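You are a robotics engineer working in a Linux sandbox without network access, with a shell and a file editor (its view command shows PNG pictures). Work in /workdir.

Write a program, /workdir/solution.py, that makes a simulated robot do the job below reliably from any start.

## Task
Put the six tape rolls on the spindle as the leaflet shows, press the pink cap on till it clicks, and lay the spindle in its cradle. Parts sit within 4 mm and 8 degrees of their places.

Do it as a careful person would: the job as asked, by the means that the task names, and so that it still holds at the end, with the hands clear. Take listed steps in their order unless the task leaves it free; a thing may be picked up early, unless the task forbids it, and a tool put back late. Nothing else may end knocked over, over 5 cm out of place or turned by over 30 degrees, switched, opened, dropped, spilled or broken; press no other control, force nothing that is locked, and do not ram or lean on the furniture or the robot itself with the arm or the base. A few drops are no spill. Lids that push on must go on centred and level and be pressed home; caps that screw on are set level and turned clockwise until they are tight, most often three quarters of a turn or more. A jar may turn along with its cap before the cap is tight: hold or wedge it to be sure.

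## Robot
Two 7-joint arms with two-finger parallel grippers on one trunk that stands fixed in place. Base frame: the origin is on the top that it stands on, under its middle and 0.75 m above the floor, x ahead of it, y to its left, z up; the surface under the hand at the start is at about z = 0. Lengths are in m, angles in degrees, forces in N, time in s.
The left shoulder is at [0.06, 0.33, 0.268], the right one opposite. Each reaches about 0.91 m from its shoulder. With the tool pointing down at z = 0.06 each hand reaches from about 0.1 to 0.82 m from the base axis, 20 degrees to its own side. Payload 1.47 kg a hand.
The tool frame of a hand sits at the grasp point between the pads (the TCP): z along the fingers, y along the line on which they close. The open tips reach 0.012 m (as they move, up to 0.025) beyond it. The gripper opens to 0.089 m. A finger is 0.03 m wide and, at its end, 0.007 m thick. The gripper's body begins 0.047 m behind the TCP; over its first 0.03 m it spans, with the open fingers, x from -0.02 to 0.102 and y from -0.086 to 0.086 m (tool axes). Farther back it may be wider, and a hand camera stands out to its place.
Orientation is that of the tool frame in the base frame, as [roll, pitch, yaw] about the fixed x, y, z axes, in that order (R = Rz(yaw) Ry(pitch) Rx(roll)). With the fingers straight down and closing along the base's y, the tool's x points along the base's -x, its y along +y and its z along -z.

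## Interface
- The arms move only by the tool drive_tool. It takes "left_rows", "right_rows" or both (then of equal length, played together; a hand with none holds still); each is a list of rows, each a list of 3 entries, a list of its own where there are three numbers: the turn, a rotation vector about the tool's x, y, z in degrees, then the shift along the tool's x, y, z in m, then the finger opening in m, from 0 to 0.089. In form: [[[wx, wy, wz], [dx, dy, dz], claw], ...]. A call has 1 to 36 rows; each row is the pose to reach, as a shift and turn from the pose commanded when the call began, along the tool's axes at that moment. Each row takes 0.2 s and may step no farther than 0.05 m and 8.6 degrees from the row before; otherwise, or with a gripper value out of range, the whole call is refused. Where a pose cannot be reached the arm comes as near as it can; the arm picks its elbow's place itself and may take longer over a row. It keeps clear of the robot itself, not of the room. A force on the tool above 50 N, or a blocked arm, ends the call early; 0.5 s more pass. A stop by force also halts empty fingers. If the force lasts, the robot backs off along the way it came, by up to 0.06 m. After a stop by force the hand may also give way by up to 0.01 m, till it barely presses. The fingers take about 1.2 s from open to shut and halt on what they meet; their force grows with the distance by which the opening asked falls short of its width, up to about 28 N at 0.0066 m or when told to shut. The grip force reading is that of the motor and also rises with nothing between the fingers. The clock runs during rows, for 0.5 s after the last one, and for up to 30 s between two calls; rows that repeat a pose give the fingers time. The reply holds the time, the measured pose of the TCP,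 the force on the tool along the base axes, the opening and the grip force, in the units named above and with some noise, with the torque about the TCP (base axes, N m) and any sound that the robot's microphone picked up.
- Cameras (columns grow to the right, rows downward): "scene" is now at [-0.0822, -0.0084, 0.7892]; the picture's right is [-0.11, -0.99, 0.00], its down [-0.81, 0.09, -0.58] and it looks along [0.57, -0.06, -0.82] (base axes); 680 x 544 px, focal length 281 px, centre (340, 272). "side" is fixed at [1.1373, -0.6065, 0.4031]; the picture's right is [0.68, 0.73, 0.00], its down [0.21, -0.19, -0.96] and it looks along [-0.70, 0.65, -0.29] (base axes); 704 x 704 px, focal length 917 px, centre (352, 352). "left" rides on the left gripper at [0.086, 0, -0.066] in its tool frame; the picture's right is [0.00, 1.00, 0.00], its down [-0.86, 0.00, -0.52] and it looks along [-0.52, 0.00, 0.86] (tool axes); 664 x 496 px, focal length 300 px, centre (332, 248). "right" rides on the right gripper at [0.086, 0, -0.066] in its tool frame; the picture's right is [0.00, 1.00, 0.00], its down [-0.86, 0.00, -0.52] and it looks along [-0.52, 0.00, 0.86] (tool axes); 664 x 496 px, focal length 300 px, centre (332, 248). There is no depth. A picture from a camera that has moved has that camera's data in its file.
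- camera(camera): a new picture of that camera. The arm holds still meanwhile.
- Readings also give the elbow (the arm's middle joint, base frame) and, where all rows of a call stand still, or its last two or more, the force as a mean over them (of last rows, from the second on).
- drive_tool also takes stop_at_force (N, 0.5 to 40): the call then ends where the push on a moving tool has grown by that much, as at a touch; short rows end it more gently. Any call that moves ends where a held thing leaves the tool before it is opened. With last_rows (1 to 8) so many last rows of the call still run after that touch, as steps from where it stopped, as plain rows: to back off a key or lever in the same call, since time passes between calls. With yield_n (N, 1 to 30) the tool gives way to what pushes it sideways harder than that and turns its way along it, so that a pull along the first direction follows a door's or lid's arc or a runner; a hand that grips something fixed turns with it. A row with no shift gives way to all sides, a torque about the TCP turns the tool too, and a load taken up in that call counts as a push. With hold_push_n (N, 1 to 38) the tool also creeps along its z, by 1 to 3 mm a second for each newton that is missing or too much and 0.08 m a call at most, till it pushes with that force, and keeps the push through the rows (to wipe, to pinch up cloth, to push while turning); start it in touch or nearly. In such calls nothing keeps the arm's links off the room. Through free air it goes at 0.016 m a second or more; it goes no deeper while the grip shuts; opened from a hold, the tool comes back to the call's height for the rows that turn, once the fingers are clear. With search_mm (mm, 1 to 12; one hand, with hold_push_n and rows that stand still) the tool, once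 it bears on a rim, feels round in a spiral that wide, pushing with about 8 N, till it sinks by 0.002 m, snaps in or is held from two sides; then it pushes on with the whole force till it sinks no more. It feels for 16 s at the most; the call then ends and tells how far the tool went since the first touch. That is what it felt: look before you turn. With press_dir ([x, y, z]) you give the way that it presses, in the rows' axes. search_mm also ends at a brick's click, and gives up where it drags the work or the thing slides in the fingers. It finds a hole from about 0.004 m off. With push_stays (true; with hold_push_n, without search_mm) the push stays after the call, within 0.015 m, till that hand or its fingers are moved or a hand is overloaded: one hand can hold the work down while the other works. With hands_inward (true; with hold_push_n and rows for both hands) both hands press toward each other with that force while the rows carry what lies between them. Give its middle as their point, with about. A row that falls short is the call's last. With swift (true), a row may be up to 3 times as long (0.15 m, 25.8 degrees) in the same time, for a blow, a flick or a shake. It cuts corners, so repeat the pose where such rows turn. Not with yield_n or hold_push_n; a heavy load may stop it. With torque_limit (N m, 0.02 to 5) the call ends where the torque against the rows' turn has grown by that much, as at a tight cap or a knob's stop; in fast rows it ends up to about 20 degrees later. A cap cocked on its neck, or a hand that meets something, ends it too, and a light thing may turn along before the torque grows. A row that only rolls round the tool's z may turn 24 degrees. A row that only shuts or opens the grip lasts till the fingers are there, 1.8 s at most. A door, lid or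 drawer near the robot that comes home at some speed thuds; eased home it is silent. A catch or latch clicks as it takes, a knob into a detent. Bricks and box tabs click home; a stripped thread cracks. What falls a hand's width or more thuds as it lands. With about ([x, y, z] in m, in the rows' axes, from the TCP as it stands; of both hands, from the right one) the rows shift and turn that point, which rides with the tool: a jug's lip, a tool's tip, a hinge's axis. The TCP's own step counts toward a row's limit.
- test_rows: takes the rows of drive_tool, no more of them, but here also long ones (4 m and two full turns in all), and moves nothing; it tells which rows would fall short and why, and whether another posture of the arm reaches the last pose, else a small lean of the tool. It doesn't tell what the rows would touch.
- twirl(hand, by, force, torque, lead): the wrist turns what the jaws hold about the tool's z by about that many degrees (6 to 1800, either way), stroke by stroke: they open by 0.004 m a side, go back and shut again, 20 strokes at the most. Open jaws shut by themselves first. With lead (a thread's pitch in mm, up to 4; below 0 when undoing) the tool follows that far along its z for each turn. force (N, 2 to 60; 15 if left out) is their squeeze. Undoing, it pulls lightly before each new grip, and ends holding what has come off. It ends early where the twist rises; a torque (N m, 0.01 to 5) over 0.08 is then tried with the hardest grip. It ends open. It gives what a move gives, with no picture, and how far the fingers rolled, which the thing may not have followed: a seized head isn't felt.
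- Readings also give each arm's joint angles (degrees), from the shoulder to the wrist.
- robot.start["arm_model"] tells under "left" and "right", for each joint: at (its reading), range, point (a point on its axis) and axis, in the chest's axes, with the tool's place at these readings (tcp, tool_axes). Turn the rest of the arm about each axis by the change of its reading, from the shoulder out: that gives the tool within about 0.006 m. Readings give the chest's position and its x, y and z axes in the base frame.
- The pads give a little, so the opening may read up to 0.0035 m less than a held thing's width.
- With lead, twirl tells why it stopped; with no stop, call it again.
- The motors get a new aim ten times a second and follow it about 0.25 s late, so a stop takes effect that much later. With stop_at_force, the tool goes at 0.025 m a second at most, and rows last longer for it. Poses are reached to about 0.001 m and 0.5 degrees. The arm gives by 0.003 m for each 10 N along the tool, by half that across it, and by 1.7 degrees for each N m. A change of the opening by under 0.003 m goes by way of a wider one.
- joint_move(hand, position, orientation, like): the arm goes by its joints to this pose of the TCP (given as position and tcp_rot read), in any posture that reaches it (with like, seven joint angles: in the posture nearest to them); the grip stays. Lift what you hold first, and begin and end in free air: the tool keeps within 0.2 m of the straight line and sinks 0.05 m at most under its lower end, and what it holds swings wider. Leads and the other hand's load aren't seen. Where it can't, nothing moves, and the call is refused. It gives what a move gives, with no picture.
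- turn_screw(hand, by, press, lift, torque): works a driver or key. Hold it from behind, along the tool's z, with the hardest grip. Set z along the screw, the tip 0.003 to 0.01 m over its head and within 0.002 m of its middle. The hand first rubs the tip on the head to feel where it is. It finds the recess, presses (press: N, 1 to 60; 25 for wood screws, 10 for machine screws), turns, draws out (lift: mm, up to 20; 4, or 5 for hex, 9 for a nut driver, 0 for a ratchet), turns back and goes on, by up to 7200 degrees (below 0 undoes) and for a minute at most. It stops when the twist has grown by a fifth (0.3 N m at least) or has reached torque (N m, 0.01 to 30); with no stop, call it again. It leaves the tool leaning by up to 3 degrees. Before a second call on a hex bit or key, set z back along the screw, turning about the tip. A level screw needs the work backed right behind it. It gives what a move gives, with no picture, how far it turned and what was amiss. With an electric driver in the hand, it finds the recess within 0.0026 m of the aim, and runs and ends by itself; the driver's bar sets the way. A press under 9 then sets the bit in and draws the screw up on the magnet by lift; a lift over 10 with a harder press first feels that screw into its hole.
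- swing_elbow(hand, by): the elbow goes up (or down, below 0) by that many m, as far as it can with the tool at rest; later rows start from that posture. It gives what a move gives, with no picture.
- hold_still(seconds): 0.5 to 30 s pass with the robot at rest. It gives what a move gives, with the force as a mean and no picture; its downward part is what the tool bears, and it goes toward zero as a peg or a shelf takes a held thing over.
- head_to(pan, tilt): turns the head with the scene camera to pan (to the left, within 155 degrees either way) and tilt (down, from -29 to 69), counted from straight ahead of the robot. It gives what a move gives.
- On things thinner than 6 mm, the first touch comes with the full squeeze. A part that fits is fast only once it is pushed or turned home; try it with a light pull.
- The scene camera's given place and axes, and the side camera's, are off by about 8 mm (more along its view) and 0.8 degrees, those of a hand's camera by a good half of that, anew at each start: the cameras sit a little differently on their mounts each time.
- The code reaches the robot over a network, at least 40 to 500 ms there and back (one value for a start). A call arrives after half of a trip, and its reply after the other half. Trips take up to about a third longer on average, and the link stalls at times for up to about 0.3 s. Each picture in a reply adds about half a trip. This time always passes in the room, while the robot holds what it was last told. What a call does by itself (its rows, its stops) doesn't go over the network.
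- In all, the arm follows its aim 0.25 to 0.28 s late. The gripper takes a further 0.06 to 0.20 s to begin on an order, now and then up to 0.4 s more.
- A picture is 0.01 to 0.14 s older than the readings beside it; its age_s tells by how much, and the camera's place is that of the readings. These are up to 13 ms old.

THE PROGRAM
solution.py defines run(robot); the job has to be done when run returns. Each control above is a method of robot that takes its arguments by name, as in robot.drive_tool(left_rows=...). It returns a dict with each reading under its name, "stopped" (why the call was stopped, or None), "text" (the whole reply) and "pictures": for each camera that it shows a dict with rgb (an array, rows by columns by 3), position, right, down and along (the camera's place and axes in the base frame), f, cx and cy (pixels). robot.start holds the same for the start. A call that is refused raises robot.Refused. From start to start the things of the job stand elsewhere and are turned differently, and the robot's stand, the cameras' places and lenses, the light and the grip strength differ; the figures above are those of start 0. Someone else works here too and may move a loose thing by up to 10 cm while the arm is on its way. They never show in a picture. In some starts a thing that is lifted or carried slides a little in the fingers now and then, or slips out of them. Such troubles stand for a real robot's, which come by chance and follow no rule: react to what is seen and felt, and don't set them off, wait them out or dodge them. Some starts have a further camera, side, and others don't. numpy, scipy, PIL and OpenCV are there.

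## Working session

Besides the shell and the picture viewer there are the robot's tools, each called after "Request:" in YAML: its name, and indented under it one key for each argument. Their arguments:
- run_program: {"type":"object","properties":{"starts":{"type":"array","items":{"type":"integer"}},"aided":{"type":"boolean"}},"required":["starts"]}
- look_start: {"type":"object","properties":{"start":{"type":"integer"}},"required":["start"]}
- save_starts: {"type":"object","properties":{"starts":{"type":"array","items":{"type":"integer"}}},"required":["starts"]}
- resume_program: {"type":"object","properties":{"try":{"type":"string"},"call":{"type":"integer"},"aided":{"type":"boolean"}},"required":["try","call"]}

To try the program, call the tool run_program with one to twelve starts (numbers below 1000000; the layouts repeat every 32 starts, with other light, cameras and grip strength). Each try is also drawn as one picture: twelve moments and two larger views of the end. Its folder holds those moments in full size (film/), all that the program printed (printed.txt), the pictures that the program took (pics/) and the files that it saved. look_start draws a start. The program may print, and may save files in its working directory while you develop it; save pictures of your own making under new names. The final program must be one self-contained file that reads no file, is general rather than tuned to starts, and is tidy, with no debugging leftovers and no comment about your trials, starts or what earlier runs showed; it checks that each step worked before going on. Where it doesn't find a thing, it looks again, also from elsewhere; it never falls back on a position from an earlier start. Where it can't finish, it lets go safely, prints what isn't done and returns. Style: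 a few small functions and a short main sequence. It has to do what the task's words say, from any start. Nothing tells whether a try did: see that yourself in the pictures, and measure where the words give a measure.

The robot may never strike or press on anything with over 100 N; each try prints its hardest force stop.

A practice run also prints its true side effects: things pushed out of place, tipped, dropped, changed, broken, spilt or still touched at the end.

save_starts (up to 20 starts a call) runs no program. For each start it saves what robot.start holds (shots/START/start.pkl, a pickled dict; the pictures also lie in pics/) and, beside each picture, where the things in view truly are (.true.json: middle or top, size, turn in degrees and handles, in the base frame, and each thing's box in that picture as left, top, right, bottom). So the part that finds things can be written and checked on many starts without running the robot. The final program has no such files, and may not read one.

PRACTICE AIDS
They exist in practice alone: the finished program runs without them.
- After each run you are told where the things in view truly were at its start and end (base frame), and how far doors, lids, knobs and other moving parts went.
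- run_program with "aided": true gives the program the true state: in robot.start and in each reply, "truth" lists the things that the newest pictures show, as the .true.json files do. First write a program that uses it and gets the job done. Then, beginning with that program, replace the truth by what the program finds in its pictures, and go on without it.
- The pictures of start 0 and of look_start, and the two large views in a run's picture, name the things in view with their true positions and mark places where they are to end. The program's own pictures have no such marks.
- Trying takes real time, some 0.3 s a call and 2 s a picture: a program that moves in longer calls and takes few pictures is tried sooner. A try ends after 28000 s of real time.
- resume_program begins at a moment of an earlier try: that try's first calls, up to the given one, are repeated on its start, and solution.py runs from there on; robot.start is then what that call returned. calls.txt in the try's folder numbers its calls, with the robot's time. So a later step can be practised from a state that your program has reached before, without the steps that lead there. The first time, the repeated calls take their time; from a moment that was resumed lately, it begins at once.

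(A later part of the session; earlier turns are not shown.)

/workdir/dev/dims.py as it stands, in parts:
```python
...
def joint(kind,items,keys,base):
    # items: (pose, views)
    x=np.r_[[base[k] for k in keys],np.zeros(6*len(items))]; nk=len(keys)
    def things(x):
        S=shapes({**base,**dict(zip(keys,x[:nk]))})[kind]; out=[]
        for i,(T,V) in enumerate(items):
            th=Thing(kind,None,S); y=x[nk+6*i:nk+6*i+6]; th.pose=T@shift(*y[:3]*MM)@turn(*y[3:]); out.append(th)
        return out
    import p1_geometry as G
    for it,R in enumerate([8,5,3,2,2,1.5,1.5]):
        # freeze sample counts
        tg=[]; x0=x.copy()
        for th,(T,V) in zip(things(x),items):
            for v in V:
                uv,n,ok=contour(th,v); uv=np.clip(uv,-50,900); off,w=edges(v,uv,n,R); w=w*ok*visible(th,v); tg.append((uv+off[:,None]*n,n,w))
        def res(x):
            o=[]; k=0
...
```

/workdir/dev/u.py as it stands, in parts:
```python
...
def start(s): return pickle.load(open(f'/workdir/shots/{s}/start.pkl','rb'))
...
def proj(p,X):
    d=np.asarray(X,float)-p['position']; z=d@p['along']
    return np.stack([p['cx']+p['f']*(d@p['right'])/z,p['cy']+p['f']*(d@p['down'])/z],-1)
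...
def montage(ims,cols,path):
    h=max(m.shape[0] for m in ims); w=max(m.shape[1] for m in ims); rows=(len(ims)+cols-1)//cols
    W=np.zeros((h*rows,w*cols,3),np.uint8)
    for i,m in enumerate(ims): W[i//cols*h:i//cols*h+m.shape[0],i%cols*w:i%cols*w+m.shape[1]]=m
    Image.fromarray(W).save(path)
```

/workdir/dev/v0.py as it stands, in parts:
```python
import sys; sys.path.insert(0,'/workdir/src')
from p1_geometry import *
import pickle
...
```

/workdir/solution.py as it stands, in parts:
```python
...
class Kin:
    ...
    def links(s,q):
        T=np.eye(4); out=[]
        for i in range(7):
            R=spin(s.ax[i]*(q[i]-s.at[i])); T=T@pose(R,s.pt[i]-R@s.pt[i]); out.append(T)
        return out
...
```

View /workdir/pics/m.png

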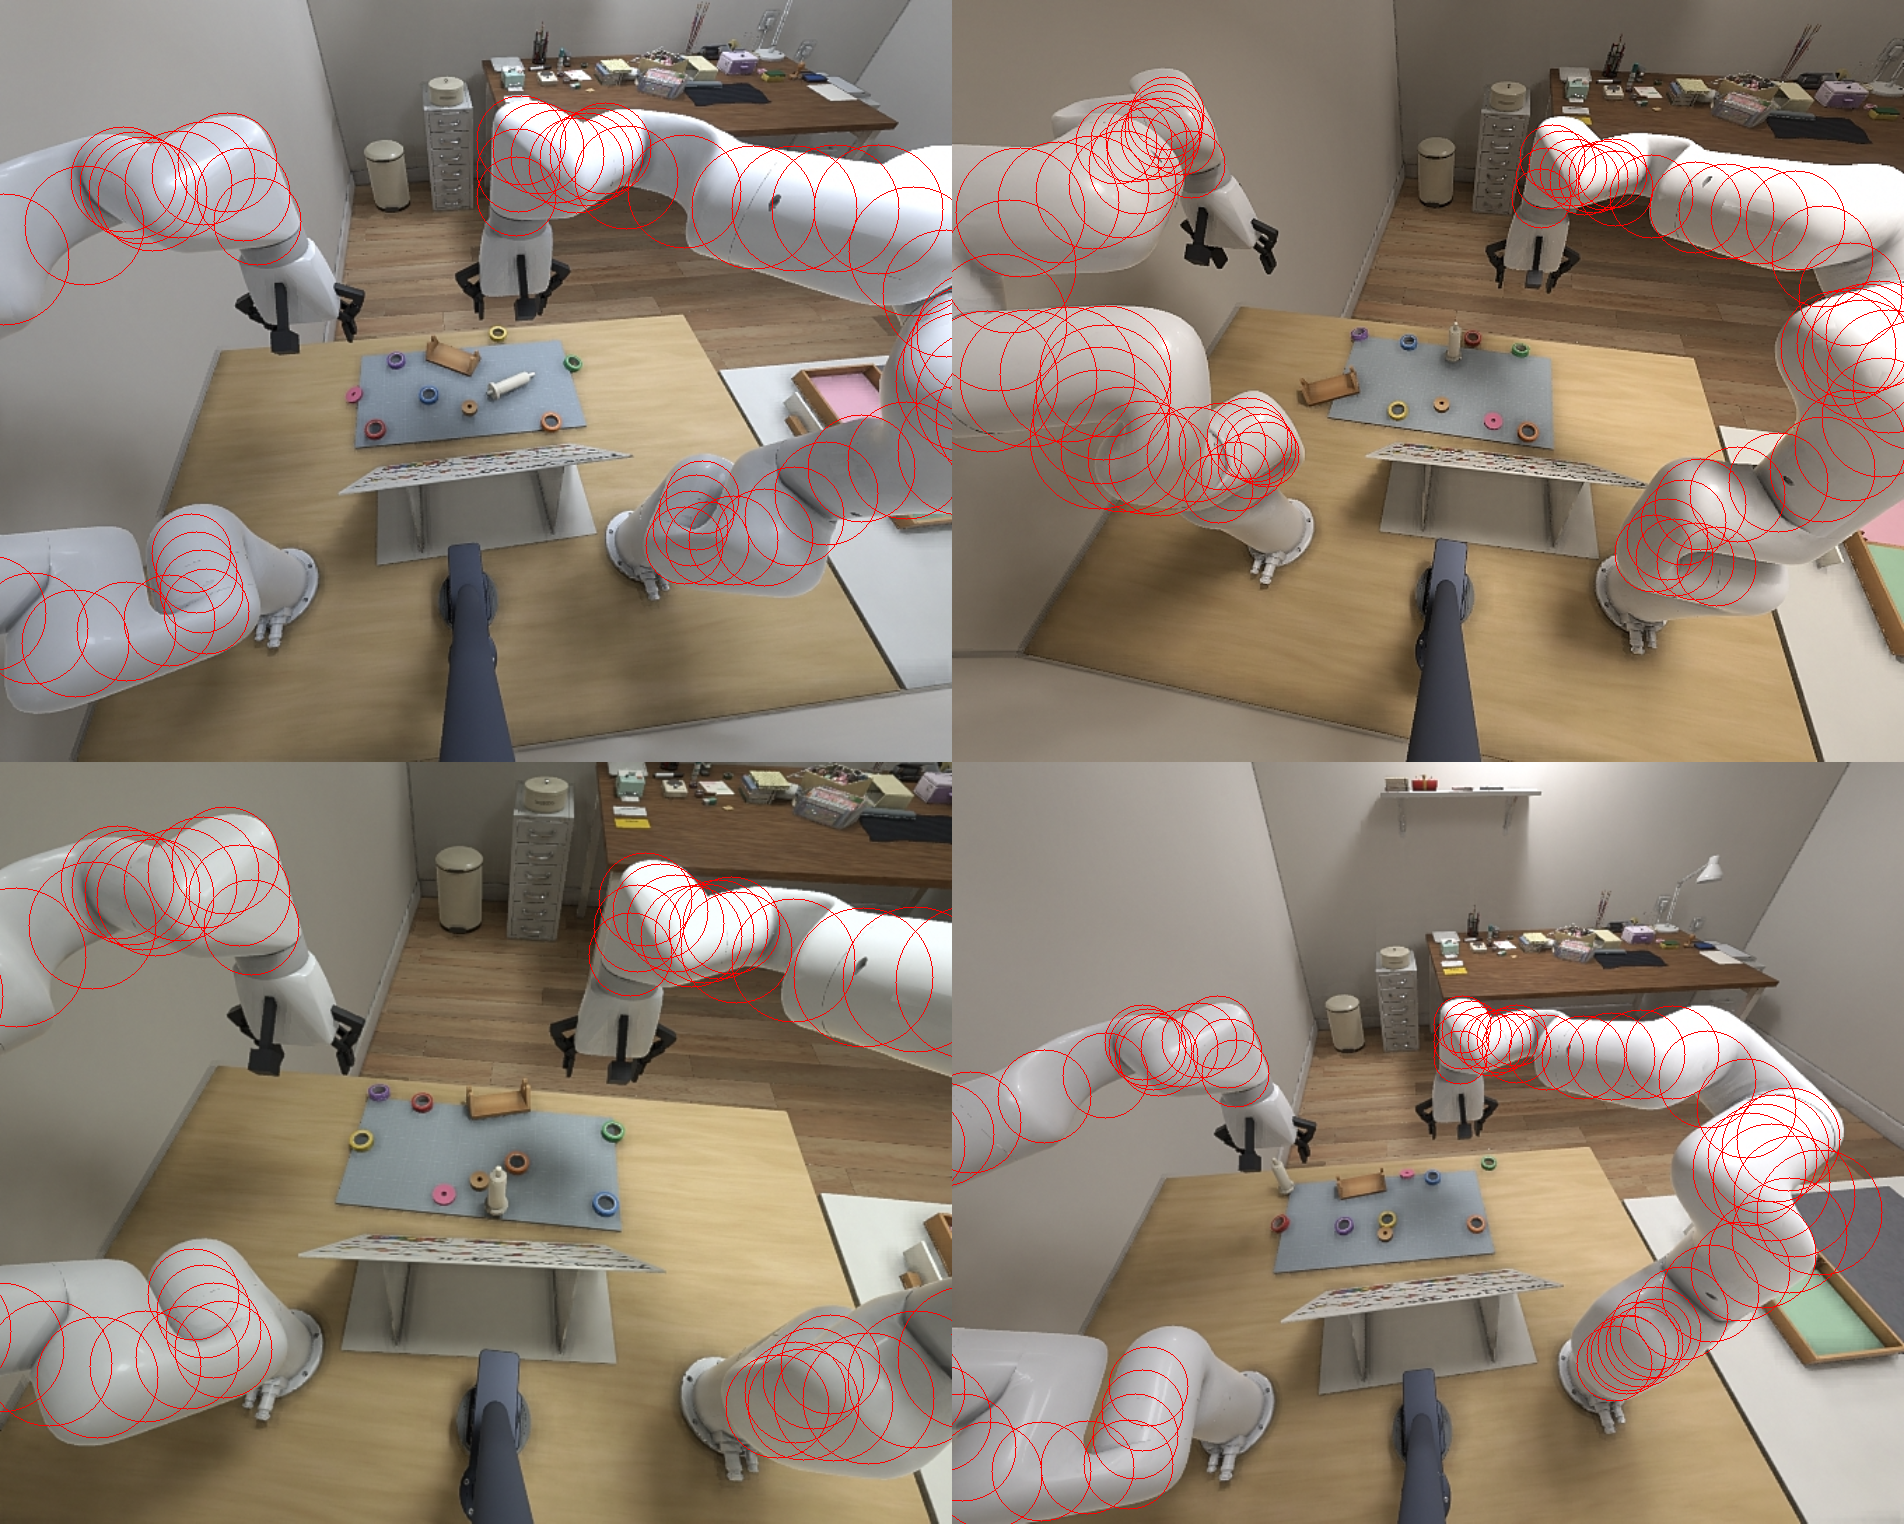

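```bash
cd /workdir && df -h . | tail -1; ls runs/005_start1 runs/005_start1/pics | head -30; head -5 runs/005_start1/calls.txt; cat dev/room.py | head -40; cd dev; python3 - <<'EOF'
from v0 import *; from rect import cal
V,th,x=cal('005_start1')
print(th['rack leaflet'])
montage([v['rgb'] for v in V if v['tag']=='wide'],3,'/workdir/pics/m.png')
EOF
```

```text
/dev/vda        252G  2.8G   79G   4% /
runs/005_start1:
calls.txt
film
film.png
log.pkl
pics
printed.txt
solution.py

runs/005_start1/pics:
000_left.json
000_left.png
000_right.json
000_right.png
000_scene.json
000_scene.png
000_side.json
000_side.png
006_left.json
006_left.png
010_left.json
010_left.png
014_left.json
014_left.png
017_left.json
017_left.png
021_left.json
021_left.png
025_left.json
025_left.png
1 2.7 s joint_move
2 4.9 s joint_move
3 7.3 s joint_move
4 8.6 s hold_still
5 8.8 s camera
from u import *
ims=[]
for s in [0,1,3,4,14,12,15,21,6]:
    d=start(s); m=topdown(d['pictures']['scene'],0,-0.1,0.8,-0.8,0.9,0.0028)
    for y in [0.5,0.6,0.7]: cv2.line(m,(int((y+.8)/.0028),0),(int((y+.8)/.0028),400),(255,0,0),1)
    for x in [0.27,0.65]: cv2.line(m,(0,int((x+.1)/.0028)),(900,int((x+.1)/.0028)),(255,0,0),1)
    cv2.putText(m,f"{s} {truth(s)['tape board']['centre'][1]}",(5,20),0,0.6,(255,0,0),2)
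    ims.append(m)
montage(ims,3,'/workdir/pics/m.png')
for s in range(22):
    d=start(s); print(s,d['left_joint angles'],d['right_joint angles'],d['left_tcp_rot'],d['right_tcp_rot'],[ (c,p['f'],p['rgb'].shape[:2]) for c,p in d['pictures'].items() if c in('left','right')])
{'name': 'rack leaflet', 'centre': [0.173, 0.031, 0.133], 'size': [0.42, 0.193, 0.265], 'yaw': 91.0, 'tilt': 0, 'foot_top_z': [0.0, 0.265]}
```

View /workdir/pics/m.png

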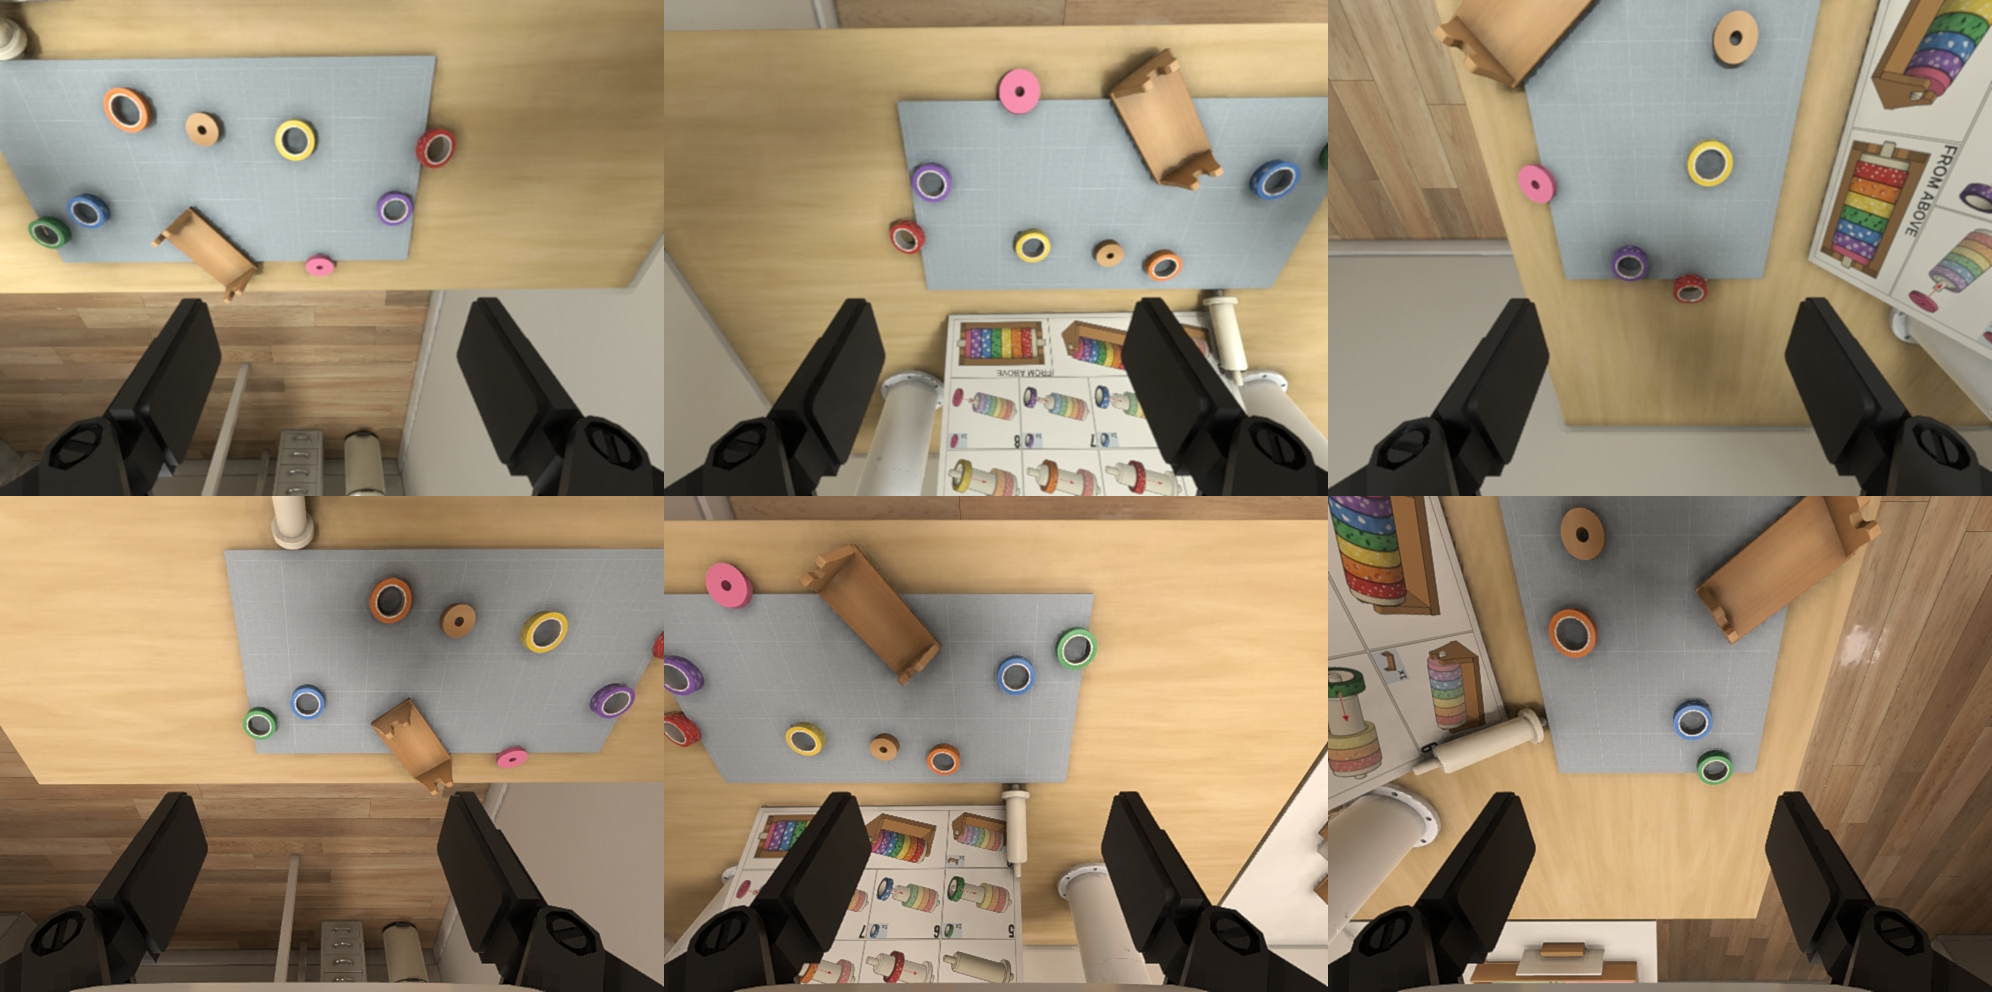

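```bash
cd /workdir && cp src/p1_geometry.py dev/p1_old.py && sed -i 's/from p1_geometry import \*/from p1_old import */' dev/v0.py && sed -i 's/import p1_geometry as G/pass/' dev/dims.py && cat > src/p1_geometry.py <<'EOF'
"""Build the washi tape rack: rolls onto the spindle, cap on, spindle into the cradle.

The spindle is loaded while it stands in the wooden socket on the mat. Things are found by
their colour and measured by fitting their outlines to the pictures of the hand cameras.
Poses are 4 x 4 matrices in the base frame; lengths are in m, profiles in mm, angles in degrees.
"""
from functools import cached_property

import cv2
import numpy as np
from numpy.linalg import inv, norm
from scipy.spatial.transform import Rotation

ROLLS = ("red", "orange", "yellow", "green", "blue", "purple")  # the leaflet's order
MM = 0.001


class Trouble(Exception):
    """A step did not work out."""


# ---------------------------------------------------------------- geometry

def twist(steps):
    """Poses from rows of three shifts and a rotation vector."""
    steps = np.asarray(steps, float)
    pose = np.zeros(steps.shape[:-1] + (4, 4))
    turns = Rotation.from_rotvec(steps[..., 3:].reshape(-1, 3), degrees=True)
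    pose[..., :3, :3] = turns.as_matrix().reshape(steps.shape[:-1] + (3, 3))
    pose[..., :3, 3], pose[..., 3, 3] = steps[..., :3], 1
    return pose


def shift(x=0, y=0, z=0):
    return twist(np.stack(np.broadcast_arrays(x, y, z, 0, 0, 0), -1))


def turn(x=0, y=0, z=0):
    return twist(np.stack(np.broadcast_arrays(0, 0, 0, x, y, z), -1))


def turn_of(pose):
    return Rotation.from_matrix(pose[..., :3, :3]).as_rotvec(degrees=True)


def placed(pose, points):
    return points @ np.swapaxes(pose[..., :3, :3], -1, -2) + pose[..., None, :3, 3]


def unit(vectors):
    return vectors / (norm(vectors, axis=-1, keepdims=True) + 1e-12)


def grid(*axes):
    return np.stack(np.meshgrid(*axes, indexing="ij"), -1)


def polygon_distance(corners, a, b):
    """Signed distance of the points (a, b) from a polygon, below 0 inside."""
    side = np.roll(corners, -1, 0) - corners
    a, b = a[..., None] - corners[:, 0], b[..., None] - corners[:, 1]
    along = np.clip((a * side[:, 0] + b * side[:, 1]) / (side ** 2).sum(1), 0, 1)
    distance = np.hypot(a - along * side[:, 0], b - along * side[:, 1]).min(-1)
    crossed = ((b >= 0) != (b >= side[:, 1])) & ((a * side[:, 1] < b * side[:, 0]) == (side[:, 1] > 0))
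    return np.where(crossed.sum(-1) % 2, -distance, distance)


def line(start, end):
    count = int(np.clip(norm(np.subtract(end, start)) / (3 * MM), 2, 40))
    return np.linspace(start, end, count + 2)[1:-1]


class Round:
    """A profile of (radius, z) turned about an upright axis. A radius below 0 closes an end."""

    def __init__(self, colour, profile, x=0, z=0):
        self.colour, self.profile, self.middle = colour, np.array(profile) * MM, np.array([x, 0, z]) * MM
        radius, heights = self.profile[:, 0].max(), self.profile[:, 1]
        self.bounds = self.middle + [[-radius, -radius, heights.min()], [radius, radius, heights.max()]]

    def distance(self, points):
        x, y, z = np.moveaxis(points - self.middle, -1, 0)
        return polygon_distance(self.profile, np.hypot(x, y), z)

    def curves(self, eye):
        x, y, _ = eye - self.middle
        for (radius, z), (next_radius, next_z) in zip(self.profile, np.roll(self.profile, -1, 0)):
            if radius > 0:
                angle = np.linspace(0, 2 * np.pi, int(radius / (0.4 * MM)) + 6, endpoint=False)
                yield self.middle + np.stack([radius * np.cos(angle), radius * np.sin(angle), z + 0 * angle], 1)
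            if 0 < radius == next_radius < np.hypot(x, y) and next_z > z:
                for angle in np.arctan2(y, x) + np.arccos(radius / np.hypot(x, y)) * np.array([-1, 1]):
                    rim = radius * np.cos(angle), radius * np.sin(angle)
                    yield self.middle + line((*rim, z), (*rim, next_z))


class Prism:
    """A profile of (y, z) drawn out along x."""

    def __init__(self, colour, profile, *ends):
        self.colour, self.profile, self.ends = colour, np.array(profile) * MM, np.array(ends) * MM
        self.bounds = np.c_[self.ends, [self.profile.min(0), self.profile.max(0)]]

    def distance(self, points):
        x, y, z = np.moveaxis(points, -1, 0)
        across, along = polygon_distance(self.profile, y, z), np.maximum(self.ends[0] - x, x - self.ends[1])
        return np.where((across > 0) & (along > 0), np.hypot(across, along), np.maximum(across, along))

    def curves(self, eye):
        for corner, following in zip(self.profile, np.roll(self.profile, -1, 0)):
            yield line((self.ends[0], *corner), (self.ends[1], *corner))
            for x in self.ends:
                yield line((x, *corner), (x, *following))


class Thing:
    """A rigid thing made of coloured parts, with the ways it can lie, and its pose once found."""

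    def __init__(self, name, parts, lies):
        self.name, self.parts, self.lies, self.pose = name, parts, lies, None
        corners = np.vstack([part.bounds for part in parts])
        self.bounds = np.array([corners.min(0), corners.max(0)])
        self.corners = grid(*self.bounds.T).reshape(-1, 3)

    def distance(self, points, within=0.03):
        """Signed distance of points from the thing; beyond `within` it is only a lower bound."""
        local = placed(inv(self.pose), points)
        distance = np.maximum(self.bounds[0] - local, local - self.bounds[1]).max(-1)
        near = distance < within
        distance[near] = np.min([part.distance(local[near]) for part in self.parts], 0)
        return distance

    def outline(self, eye):
        """Points and directions of the edges that a camera at `eye` may see, in the thing's frame."""
        curves = [curve for part in self.parts for curve in part.curves(placed(inv(self.pose), eye[None])[0])]
        return np.vstack(curves), unit(np.vstack([np.gradient(curve, axis=0) for curve in curves]))

    @cached_property
    def filling(self):
        """Points spread through the thing, with their colours."""
        points = np.random.default_rng(0).uniform(*self.bounds, (6000, 3))
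        distance = np.array([part.distance(points) for part in self.parts])
        inside = np.flatnonzero(distance.min(0) < -MM)[:80]
        return points[inside], np.array([part.colour for part in self.parts])[distance.argmin(0)[inside]]
EOF
cat > src/p2_things.py <<'EOF'


# ---------------------------------------------------------------- the things of the job

SHADES = {  # (hue, saturation) of each colour, with the light balanced on the mat
    "red": [(0, 0.58), (357, 0.42)], "orange": [(27, 0.6), (25, 0.48)], "yellow": [(53, 0.6), (56, 0.42)],
    "green": [(142, 0.4), (100, 0.4)], "blue": [(216, 0.58), (215, 0.42)], "purple": [(258, 0.45), (255, 0.33)],
    "pink": [(330, 0.4), (315, 0.25)], "wood": [(33, 0.43), (33, 0.33)], "table": [(44, 0.3), (46, 0.22)],
    "white": [(70, 0.05), (45, 0.1)], "mat": [(209, 0.2), (207, 0.15)]}
MAT_RGB = np.array([0.9, 1.0, 1.1])
COLOUR = {name: number for number, name in enumerate(SHADES)}

ROLL = [(22.45, -7.2), (22.45, 7.2), (16.9, 7.2), (15.4, 7.2), (15.4, -7.2), (16.9, -7.2)]
CAP = [(21, -3.75), (21, 3.75), (5.1, 3.75), (5.1, -3.75)]
SPINDLE = [(-9, -66.5), (5, -66.5), (5, -52.6), (21, -52.6), (21, -45.3), (14.3, -45.3), (14.3, 44.5), (5, 44.5),
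           (5, 66.5), (-9, 66.5)]
SOCKET = [(18, 8), (18, 23), (5.2, 23), (5.2, 8)]
CRADLE_END = [(29.7, 12.4), (19.7, 40), (16, 56), (8.7, 56), (5.7, 52), (5.7, 42), (2.5, 39)]
SEATS = dict(zip(ROLLS, np.arange(-37.5, 38, 15)), pink=49)  # mm along the spindle from its middle
IN_SOCKET = shift(x=-0.06, z=0.076)  # the spindle's pose on the mat
IN_CRADLE = shift(z=0.044) @ turn(y=90)  # the spindle's pose in the cradle


def mirrored(half):
    return half + [(-y, z) for y, z in reversed(half)]


def lies(heights, tilts=(0,), yaws=(0,)):
    return [shift(z=z * MM) @ turn(z=yaw) @ turn(y=tilt) for z in heights for tilt in tilts for yaw in yaws]


def catalogue():
    around, askew = np.arange(0, 360, 15), np.arange(-9, 10, 3)
    spindle = Round(COLOUR["white"], SPINDLE)
    profiles = dict.fromkeys(ROLLS, ROLL) | {"pink": CAP}
    things = {colour: Thing(f"{colour} {'roll' if colour in ROLLS else 'cap'}", [Round(COLOUR[colour], profile)],
                            lies((6, 11, 16, 23, 31)) + lies([27], [90], around[:12]))
              for colour, profile in profiles.items()}
    leaning = [lie for z, tilt in ((64, 25), (54, 45), (40, 65), (23, 93)) for lie in lies([z], [tilt], around)]
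    things["spindle"] = Thing("spindle", [spindle], lies((67, 75)) + leaning)
    load = [Round(COLOUR[colour], profile, z=SEATS[colour]) for colour, profile in profiles.items()]
    things["rack"] = Thing("loaded spindle", [spindle] + load, lies([76]) + lies((27, 50), [90], around))
    wood, end = COLOUR["wood"], mirrored(CRADLE_END)
    cradle = [Prism(wood, mirrored([(31.6, 2.8), (31.6, 12.4)]), -62.5, 62.5),
              Prism(wood, end, 55.3, 62.7), Prism(wood, end, -62.7, -55.3)]
    things["cradle"] = Thing("cradle", cradle, lies((1, 7), [0], np.arange(0, 180, 10)))
    mat = [Prism(COLOUR["mat"], mirrored([(259.6, 0), (259.6, 8)]), -129.6, 129.6), Round(wood, SOCKET, x=-60)]
    things["mat"] = Thing("mat", mat, lies([0], [0], askew))
    face = Prism(COLOUR["white"], [(0, 0), (10, 0), (143, 260), (135, 265)], -210, 210)
    things["leaflet"] = Thing("leaflet", [face], lies([0], [0], 90 + askew))
    return things


def fingertip(opening):
    """How far the fingertips reach beyond the TCP."""
    return np.sqrt(0.055 ** 2 - (opening / 2 - 0.009) ** 2) - 0.03


def finger_boxes(opening):
    """Corners (low, high) of the fingertips, fingers and finger links in the tool frame."""
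    gap, tip = opening / 2 / MM, fingertip(opening) / MM
    boxes = np.array([[(-15, gap, tip - 11), (15, gap + 7, tip)], [(-15, gap, tip - 45), (15, gap + 13, tip - 11)],
                      [(-9, gap, -85), (9, 54 + 0.75 * gap, tip - 48)]])
    return np.vstack([boxes, np.sort(boxes * [1, -1, 1], 1)]) * MM


def hand_points(opening):
    """Points on the hand's surface in the tool frame, and the room that each is to keep."""
    body = np.array([[(-20, -50, -90), (30, 50, -47)], [(-38, -45, -150), (38, 45, -90)],
                     [(-55, -17, -115), (-30, 17, -75)], [(76, -14, -95), (106, 14, -60)],
                     [(38, -8, -125), (76, 8, -90)]]) * MM
    points, room = [], []
    for boxes, spacing, margin in ((finger_boxes(opening), 0.011, 0.001), (body, 0.018, 0.006)):
        for low, high in boxes:
            cells = grid(*(np.linspace(a, b, int((b - a) / spacing) + 2) for a, b in zip(low, high))).reshape(-1, 3)
            points.append(cells[((cells == low) | (cells == high)).any(1)])
            room += [margin] * len(points[-1])
    return np.vstack(points), np.array(room)
EOF
cat > src/p3_vision.py <<'EOF'


# ---------------------------------------------------------------- seeing

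WORKPLACE = np.array([[0.2, -0.52], [0.68, 0.52]])  # the part of the table that is searched, in x and y


def palette():
    """The colour number of each hue (degrees) and saturation (per cent)."""
    numbers, hue, saturation = np.array([(COLOUR[name], *shade) for name in SHADES for shade in SHADES[name]]).T
    hues, saturations = np.moveaxis(grid(np.arange(361), np.arange(101) / 100)[:, :, None], -1, 0)
    apart = abs(saturations * np.exp(1j * np.radians(hues)) - saturation * np.exp(1j * np.radians(hue)))
    return numbers[apart.argmin(-1)].astype(np.int8)


PALETTE = palette()


class View:
    """A picture of an arm's camera."""

    def __init__(self, arm, picture):
        self.arm, self.focal, self.centre = arm, picture["f"], np.array([picture["cx"], picture["cy"]])
        self.image = cv2.GaussianBlur(picture["rgb"].astype(np.float32), (0, 0), 0.7)
        self.nominal = shift(*picture["position"])
        axes = np.array([picture["right"], picture["down"], picture["along"]])
        self.nominal[:3, :3] = Rotation.from_matrix(axes.T).as_matrix()
        self.open = np.zeros(self.image.shape[:2], np.uint8)  # where neither rim nor fingers are in the way
        self.open[4:-4, 4:-4] = 1
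        for box in finger_boxes(arm.opening):
            pixels = self.project(placed(arm.pose, grid(*box.T).reshape(-1, 3)))
            cv2.fillConvexPoly(self.open, cv2.convexHull(pixels.clip(-3000, 3000).astype(np.int32)), 0)
        self.open = cv2.erode(self.open, np.ones((9, 9), np.uint8))

    @property
    def pose(self):
        return self.nominal @ self.arm.mount

    def project(self, points):
        local = placed(inv(self.pose), points)
        return local[..., :2] / np.maximum(local[..., 2:], 1e-4) * self.focal + self.centre

    def at(self, layer, points):
        """What a layer of the picture holds where these points show."""
        column, row = np.moveaxis(self.project(points) + 0.5, -1, 0)
        return layer[row.clip(0, layer.shape[0] - 1).astype(int), column.clip(0, layer.shape[1] - 1).astype(int)]

    @cached_property
    def colours(self):
        """The colour number of each pixel, -1 where the picture tells nothing."""
        hue, saturation, value = cv2.split(cv2.cvtColor(self.image * self.arm.gains, cv2.COLOR_RGB2HSV))
        colours = PALETTE[hue.round().astype(int), (100 * saturation).round().astype(int)]
        return np.where((self.open > 0) & (value > 25), colours, np.int8(-1))

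    @cached_property
    def edginess(self):
        """For each pixel, the edge near it: its strength (0 to 1) times cos and sin of twice its normal's angle."""
        across, down = (cv2.Sobel(np.log(self.image + 20), -1, *order) / 8 for order in ((1, 0), (0, 1)))
        doubled = np.stack([across ** 2 - down ** 2, 2 * across * down], -1).sum(2)
        strength = (across ** 2 + down ** 2).sum(2, keepdims=True)
        return cv2.GaussianBlur(doubled / (strength + 0.003) * self.open[..., None], (0, 0), 1.0)

    def contour(self, thing, others):
        """The points of the thing's edges that show here (in its frame), and the edges' normals in the picture."""
        eye = self.pose[:3, 3]
        points, directions = thing.outline(eye)
        world = placed(thing.pose, points)
        shown = np.flatnonzero(self.at(self.open, world))
        for cover in (thing, *others):
            rays = world[shown, None] + (eye - world[shown, None]) * np.geomspace(0.004, 0.8, 50)[:, None]
            shown = shown[(cover.distance(rays, within=0) > -0.1 * MM).all(1)]
        along = self.project(placed(thing.pose, points + 0.1 * MM * directions)) - self.project(world)
        return points[shown], unit(along[shown, ::-1] * [-1, 1])

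    def edges(self, points, normals, reach):
        """How far (pixels) along each normal the nearest clear edge lies, and how clear it is (0 to 1)."""
        steps = np.arange(-reach - 1, reach + 1.1, 0.5)
        pixels = self.project(points)[:, None] + steps[:, None] * normals[:, None]
        beside = normals[:, None, ::-1] * [-1, 1]
        profile = np.mean([cv2.remap(self.image, (pixels + side * beside).astype(np.float32), None, cv2.INTER_CUBIC,
                                     borderMode=cv2.BORDER_REPLICATE) for side in (-1, 0, 1)], 0)
        slope = norm(profile[:, 2:] - profile[:, :-2], axis=2)
        before, middle, after, steps = slope[:, :-2], slope[:, 1:-1], slope[:, 2:], steps[2:-2]
        peaks = np.minimum(middle, 40) * ((middle >= before) & (middle >= after))
        best = np.arange(len(points)), (peaks * np.exp(-(steps / reach) ** 2)).argmax(1)
        fine = 0.25 * (before - after) / np.minimum(before - 2 * middle + after, -1e-6)
        return steps[best[1]] + fine[best].clip(-0.25, 0.25), (peaks[best] / 12).clip(0, 1)

    def leverage(self, points, normals, frame):
        """How far (pixels) the points move along their normals for each unit of a twist in this frame."""
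        local = placed(inv(self.pose), points)
        push = np.c_[normals, -(normals * local[:, :2]).sum(1) / local[:, 2]] * self.focal / local[:, 2:]
        push = push @ self.pose[:3, :3].T @ frame[:3, :3]
        return np.c_[push, np.radians(np.cross(placed(inv(frame), points), push))]


def search(thing, views, count=3):
    """The poses on the table at which the thing's colours fill its shape best, and not its surroundings."""
    step = 0.004 if np.ptp(thing.bounds) < 0.2 else 0.008
    half = int(abs(thing.bounds).max() * 1.2 / step) + 4
    heights = np.arange(step / 2, max(placed(lie, thing.corners)[:, 2].max() for lie in thing.lies), step)
    cells = grid(*(np.arange(*ends, step) for ends in WORKPLACE.T), heights)
    colours = np.array([view.at(view.colours, cells) for view in views])
    shares = {part.colour: (colours == part.colour).sum(0) / ((colours >= 0).sum(0) + 0.5) for part in thing.parts}
    stencil = grid(*2 * [np.arange(-half, half + 1) * step], heights)
    scores = np.zeros((len(thing.lies), *cells.shape[:2]))
    for score, lie in zip(scores, thing.lies):
        local = placed(inv(lie), stencil)
        near = (abs(local - thing.bounds.mean(0)) < np.ptp(thing.bounds, axis=0) / 2 + 3 * step).all(-1)
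        distance = np.ones((len(thing.parts), *near.shape))
        distance[:, near] = [part.distance(local[near]) for part in thing.parts]
        inside = distance.min(0) < 0
        outside = (abs(distance.min(0) - 2 * step) < step) & inside.any((0, 1))
        for colour, share in shares.items():
            own = np.array([part.colour == colour for part in thing.parts])[distance.argmin(0)]
            kernel = own * (inside / inside.sum() - outside / outside.sum())
            for z in np.flatnonzero(kernel.any((0, 1))):
                score += cv2.filter2D(share[..., z], -1, kernel[..., z], borderType=cv2.BORDER_CONSTANT)
    poses = []
    for _ in range(count):
        lie, x, y = np.unravel_index(scores.argmax(), scores.shape)
        poses.append(shift(*cells[x, y, 0, :2]) @ thing.lies[lie])
        scores[:, max(x - 2, 0):x + 3, max(y - 2, 0):y + 3] = -1
    return poses


def nudge(thing, views, slack, others):
    """Try poses around the thing's pose, ever closer, and keep the one that suits edges and colours best."""
    chance, (filling, colours) = np.random.default_rng(0), thing.filling
    for scale in (1, 0.6, 0.35, 0.2):
        steps = chance.normal(size=(600, 6)) * slack * scale
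        steps[0] = 0
        poses, score = thing.pose @ twist(steps), np.zeros(len(steps))
        for view in views:
            points, normals = view.contour(thing, others)
            points, (x, y) = points[::len(points) // 150 + 1], normals[::len(points) // 150 + 1].T
            edges = view.at(view.edginess, placed(poses, points)) * np.c_[x * x - y * y, 2 * x * y]
            score += edges.sum((1, 2)) / (len(points) + 10)
            score += 0.5 * (view.at(view.colours, placed(poses, filling)) == colours).mean(1)
        thing.pose = poses[score.argmax()]


def align(thing, views, slack, others=(), reaches=(4, 3, 2, 2), mount_slack=np.zeros(6)):
    """Move the thing, and the cameras on their mounts, till its outline lies on the pictures' edges."""
    slack, total = np.r_[slack, mount_slack], np.zeros(12)
    for reach in reaches:
        rows = [np.zeros((0, 14))]
        for view in views:
            points, normals = view.contour(thing, others)
            if len(points):
                points = placed(thing.pose, points)
                rows.append(np.c_[view.leverage(points, normals, thing.pose), -view.leverage(points, normals, view.pose),
                                  np.transpose(view.edges(points, normals, reach))])
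        rows, step = np.vstack(rows), np.zeros(12)
        leverage, offset, clarity = rows[:, :12] * slack, rows[:, 12], rows[:, 13]
        for _ in range(6):
            weighted = leverage.T * clarity / (1 + ((offset - leverage @ step) * 4 / reach) ** 2)
            step = np.linalg.solve(weighted @ leverage + np.eye(12), weighted @ offset - total)
        total += step
        thing.pose = thing.pose @ twist((step * slack)[:6])
        views[0].arm.mount = views[0].arm.mount @ twist((step * slack)[6:])
    return (clarity * (abs(offset - leverage @ step) < 0.8)).sum() / (len(offset) + 10)


def colour_share(thing, views):
    filling, colours = thing.filling
    seen = np.array([view.at(view.colours, placed(thing.pose, filling)) for view in views])
    return (seen == colours).sum() / ((seen >= 0).sum() + 10)


def slack_of(*limits):
    """How far a pose may be off in the thing's own frame, from three shifts in mm and three turns."""
    return np.array(limits) * [MM, MM, MM, 1, 1, 1]


def measure(thing, views, slack, others=()):
    """Refine the thing's pose. Returns how well the pictures bear it out, from 0 to 1."""
    nudge(thing, views, slack, others)
    return align(thing, views, slack, others) * min(1, colour_share(thing, views) / 0.4)


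def calibrate(arm, views, mat):
    """Balance the arm's camera on the mat's colour, then find the mat and the camera's true place on the hand."""
    middle = grid(np.linspace(0.36, 0.54, 12), np.linspace(-0.15, 0.15, 20), [0]).reshape(-1, 3)
    rgb = np.vstack([view.at(view.image, middle)[view.at(view.open, middle) > 0] for view in views]) + 1
    arm.gains = (MAT_RGB / np.median(rgb / rgb.mean(1, keepdims=True), axis=0)).astype(np.float32)
    mat.pose = search(mat, views, 1)[0]
    return align(mat, views, slack_of(8, 8, 0.5, 0, 0, 2), (), (16, 12, 8, 5, 3, 2, 2), slack_of(6, 6, 6, 1, 1, 1))
EOF
cat > src/p4_arms.py <<'EOF'


# ---------------------------------------------------------------- the arms

WIDE_OPEN = 0.089
SPAN = 0.55  # the arms keep within this much to either side of the trunk


def hand_down(yaw=0, pitch=0):
    """Fingers down with the camera's side toward `yaw`; `pitch` lowers that side."""
    return turn(z=yaw) @ turn(x=180) @ turn(y=-np.asarray(pitch))


class Arm:
    """One arm with its hand, its camera, and the thing that it holds."""

    def __init__(self, robot, side):
        self.robot, self.side, self.sign = robot, side, 1 if side == "left" else -1
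        self.reading, self.claw, self.load, self.grip = robot.start, WIDE_OPEN, None, None
        self.mount, self.gains = np.eye(4), None
        model, chest = robot.start["arm_model"][side], np.array(robot.start["chest position"])
        self.zero, self.limits = np.array(model["at"]), np.array(model["range"])
        self.points, self.axes = model["point"] + chest, unit(np.array(model["axis"]))
        self.tool = shift(*model["tcp"] + chest)
        self.tool[:3, :3] = Rotation.from_matrix(np.transpose(model["tool_axes"])).as_matrix()

    def read(self, name):
        return np.array(self.reading[f"{self.side}_{name}"])

    @property
    def opening(self):
        return float(self.read("gripper_width"))

    @property
    def pose(self):
        pose = shift(*self.read("position"))
        pose[:3, :3] = Rotation.from_euler("xyz", self.read("tcp_rot"), degrees=True).as_matrix()
        return pose

    def chain(self, joints):
        """For rows of joint angles: a point on each joint's axis, the axes, and the tool's pose."""
        link, points, axes = np.tile(np.eye(4), (len(joints), 1, 1)), [], []
        for point, axis, angles in zip(self.points, self.axes, (joints - self.zero).T):
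            points.append(placed(link, point[None])[:, 0])
            axes.append(link[:, :3, :3] @ axis)
            link = link @ shift(*point) @ turn(*np.outer(axis, angles)) @ shift(*-point)
        return np.stack(points, 1), np.stack(axes, 1), link @ self.tool

    def first_guess(self, poses, swing):
        """Elbow-up joint angles for these poses, with the first joint swung inward from the wrist's bearing."""
        x, y, _ = (poses[:, :3, 3] - 0.25 * poses[:, :3, 2] - self.points[0]).T
        bearing = -self.sign * np.degrees(np.arctan2(y, x))
        across = poses[:, :3, 1]
        roll = bearing + self.sign * np.degrees(np.arctan2(across[:, 0], -across[:, 1]))
        return np.stack(np.broadcast_arrays(bearing + swing, 10, 0, 110, 0, 60, roll), 1).astype(float)

    def solve(self, poses, joints):
        """The joint angles that reach the poses with the first joint kept, and how near its limits each set is."""
        joints = joints.copy()
        for _ in range(25):
            points, axes, tool = self.chain(joints)
            error = np.c_[(poses - tool)[:, :3, 3], 0.3 * np.radians(turn_of(poses @ inv(tool)))]
            effect = np.concatenate([np.cross(axes, tool[:, None, :3, 3] - points), 0.3 * axes], 2)[:, 1:]
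            step = np.linalg.solve(effect @ effect.swapaxes(1, 2) + 1e-4 * np.eye(6), effect @ error[..., None])[..., 0]
            joints[:, 1:] += np.degrees(step / np.maximum(1, abs(step).max(1, keepdims=True) / 0.4))
        joints[:, 6] = (joints[:, 6] + 180) % 360 - 180
        spare = np.minimum(joints - self.limits[:, 0], self.limits[:, 1] - joints).min(1)
        spare = np.minimum(spare, 130 - abs(joints[:, [2, 4]]).max(1))
        return joints, np.where(norm(error, axis=1) < 0.001, spare, -1)

    def balls(self, joints):
        """Middles of the balls of 0.055 m radius that cover the arm's links."""
        points, axes, _ = self.chain(joints)
        _, shoulder, upper, elbow, wrist, _, flange = np.moveaxis(points, 1, 0)
        _, inward, up, outward, ahead, across, down = np.moveaxis(-self.sign * axes, 1, 0)
        bends = np.stack([shoulder + 0.08 * inward, shoulder + 0.08 * inward + 0.15 * up, shoulder + 0.21 * up, upper,
                          elbow, elbow - 0.08 * outward, wrist - 0.25 * ahead - 0.05 * outward, wrist - 0.18 * ahead,
                          wrist - 0.06 * across, wrist, flange - 0.1 * down, flange - 0.02 * down], 1)
        return np.concatenate([bends, (bends[:, 1:] + bends[:, :-1]) / 2], 1)

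    def note(self, reading):
        self.reading = reading
        if self.load:
            self.load.pose = self.pose @ self.grip
        return reading["stopped"]

    def drive(self, pose, stride=0.025, **options):
        """Go straight to a pose, easing in and out. Returns why the move was stopped, if it was."""
        way = inv(self.pose) @ pose
        step = np.r_[way[:3, 3], turn_of(way)]
        count = int(1.6 * max(norm(step[:3]) / stride, norm(step[3:]) / 8)) + 2
        shares = (1 - np.cos(np.linspace(0, np.pi, min(count, 36) + 1)[1:])) / 2
        return self.play(np.outer(shares, step), **options)

    def play(self, steps, **options):
        rows = [[list(step[3:]), list(step[:3]), self.claw] for step in np.asarray(steps, float).tolist()]
        return self.note(self.robot.drive_tool(**{f"{self.side}_rows": rows}, **options))

    def set_fingers(self, opening):
        self.claw = opening
        self.play(np.zeros((3, 6)))

    def swing_to(self, joints):
        pose = self.chain(joints[None])[2][0]
        angles = Rotation.from_matrix(pose[:3, :3]).as_euler("xyz", degrees=True)
        return self.note(self.robot.joint_move(hand=self.side, position=pose[:3, 3].tolist(),
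                                               orientation=angles.tolist(), like=joints.tolist()))

    def look(self):
        self.note(self.robot.hold_still(seconds=0.5))
        return View(self, self.robot.camera(camera=self.side)["pictures"][self.side])
EOF
cat > dev/mk.py <<'EOF'
import sys,glob
parts=sorted(glob.glob('/workdir/src/p*.py'))
src=''.join(open(p).read() for p in parts)
open('/workdir/dev/sol.py','w').write(src)
for extra in sys.argv[1:]: src+='\n\n'+open('/workdir/dev/'+extra).read()
open('/workdir/solution.py','w').write(src)
EOF
cd dev; python3 mk.py; cat > t_arm.py <<'EOF'
from sol import *
from u import start,proj,montage
import time
np.set_printoptions(suppress=True,linewidth=200,precision=2)
class R: pass
ims=[]
for n in(0,3,8,9):
    r=R(); r.start=start(n); p=r.start['pictures']['scene' if n!=0 else 'side']; k=1.2; m=cv2.resize(p['rgb'],None,fx=k,fy=k)
    for h in('left','right'):
        a=Arm(r,h); q=a.read('joint angles')[None]
        for b in a.balls(q)[0]:
            z=(b-p['position'])@p['along']; cv2.circle(m,tuple((proj(p,b)*k).astype(int)),int(.055*p['f']*k/z),(255,0,0),1)
        for b in placed(a.pose,hand_points(a.opening)[0]): cv2.circle(m,tuple((proj(p,b)*k).astype(int)),1,(0,255,0),-1)
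        if n==0:
            P=shift(.45,.15*a.sign,.3)@hand_down(np.arange(0,360,45)*a.sign); t=time.time(); print(*a.solve(P,a.first_guess(P,0)),time.time()-t)
            v=View(a,r.start['pictures'][h]); ims.append((v.image*(0.5+0.5*v.open[...,None])+[60,0,0]*(1-v.open[...,None])).clip(0,255).astype(np.uint8))
    ims.append(m)
montage(ims,3,'/workdir/pics/m.png'); print(len(hand_points(.06)[0]))
EOF
python3 t_arm.py
```

```text
[[  24.78   -9.57    0.01  115.4     0.     74.17   24.78]
 [  24.78   -9.57    0.01  115.39    0.01   74.17   69.78]
 [  24.78   -9.56    0.01  115.39    0.     74.17  114.78]
 [  24.78   -9.56    0.    115.39    0.     74.17  159.77]
 [  24.78   -9.57    0.    115.39    0.     74.17 -155.23]
 [  24.78   -9.57    0.    115.4    -0.     74.17 -110.23]
 [  24.78   -9.57    0.    115.4    -0.     74.17  -65.23]
 [  24.78   -9.57    0.01  115.4     0.     74.17  -20.22]] [65.6  65.61 60.22 15.23 19.77 64.77 65.6  65.6 ] 0.05507826805114746
[[  24.75   -9.57    0.    115.41   -0.     74.17   24.75]
 [  24.75   -9.57   -0.    115.41   -0.     74.17   69.75]
 [  24.75   -9.58   -0.    115.42   -0.     74.17  114.75]
 [  24.75   -9.58   -0.    115.42   -0.     74.17  159.75]
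 [  24.75   -9.58   -0.    115.42   -0.     74.17 -155.25]
 [  24.75   -9.58    0.    115.42   -0.     74.17 -110.25]
 [  24.75   -9.58    0.    115.42    0.     74.17  -65.25]
 [  24.75   -9.58    0.    115.42   -0.     74.17  -20.25]] [65.59 65.59 60.25 15.25 19.75 64.75 65.58 65.58] 0.04870915412902832
694
```

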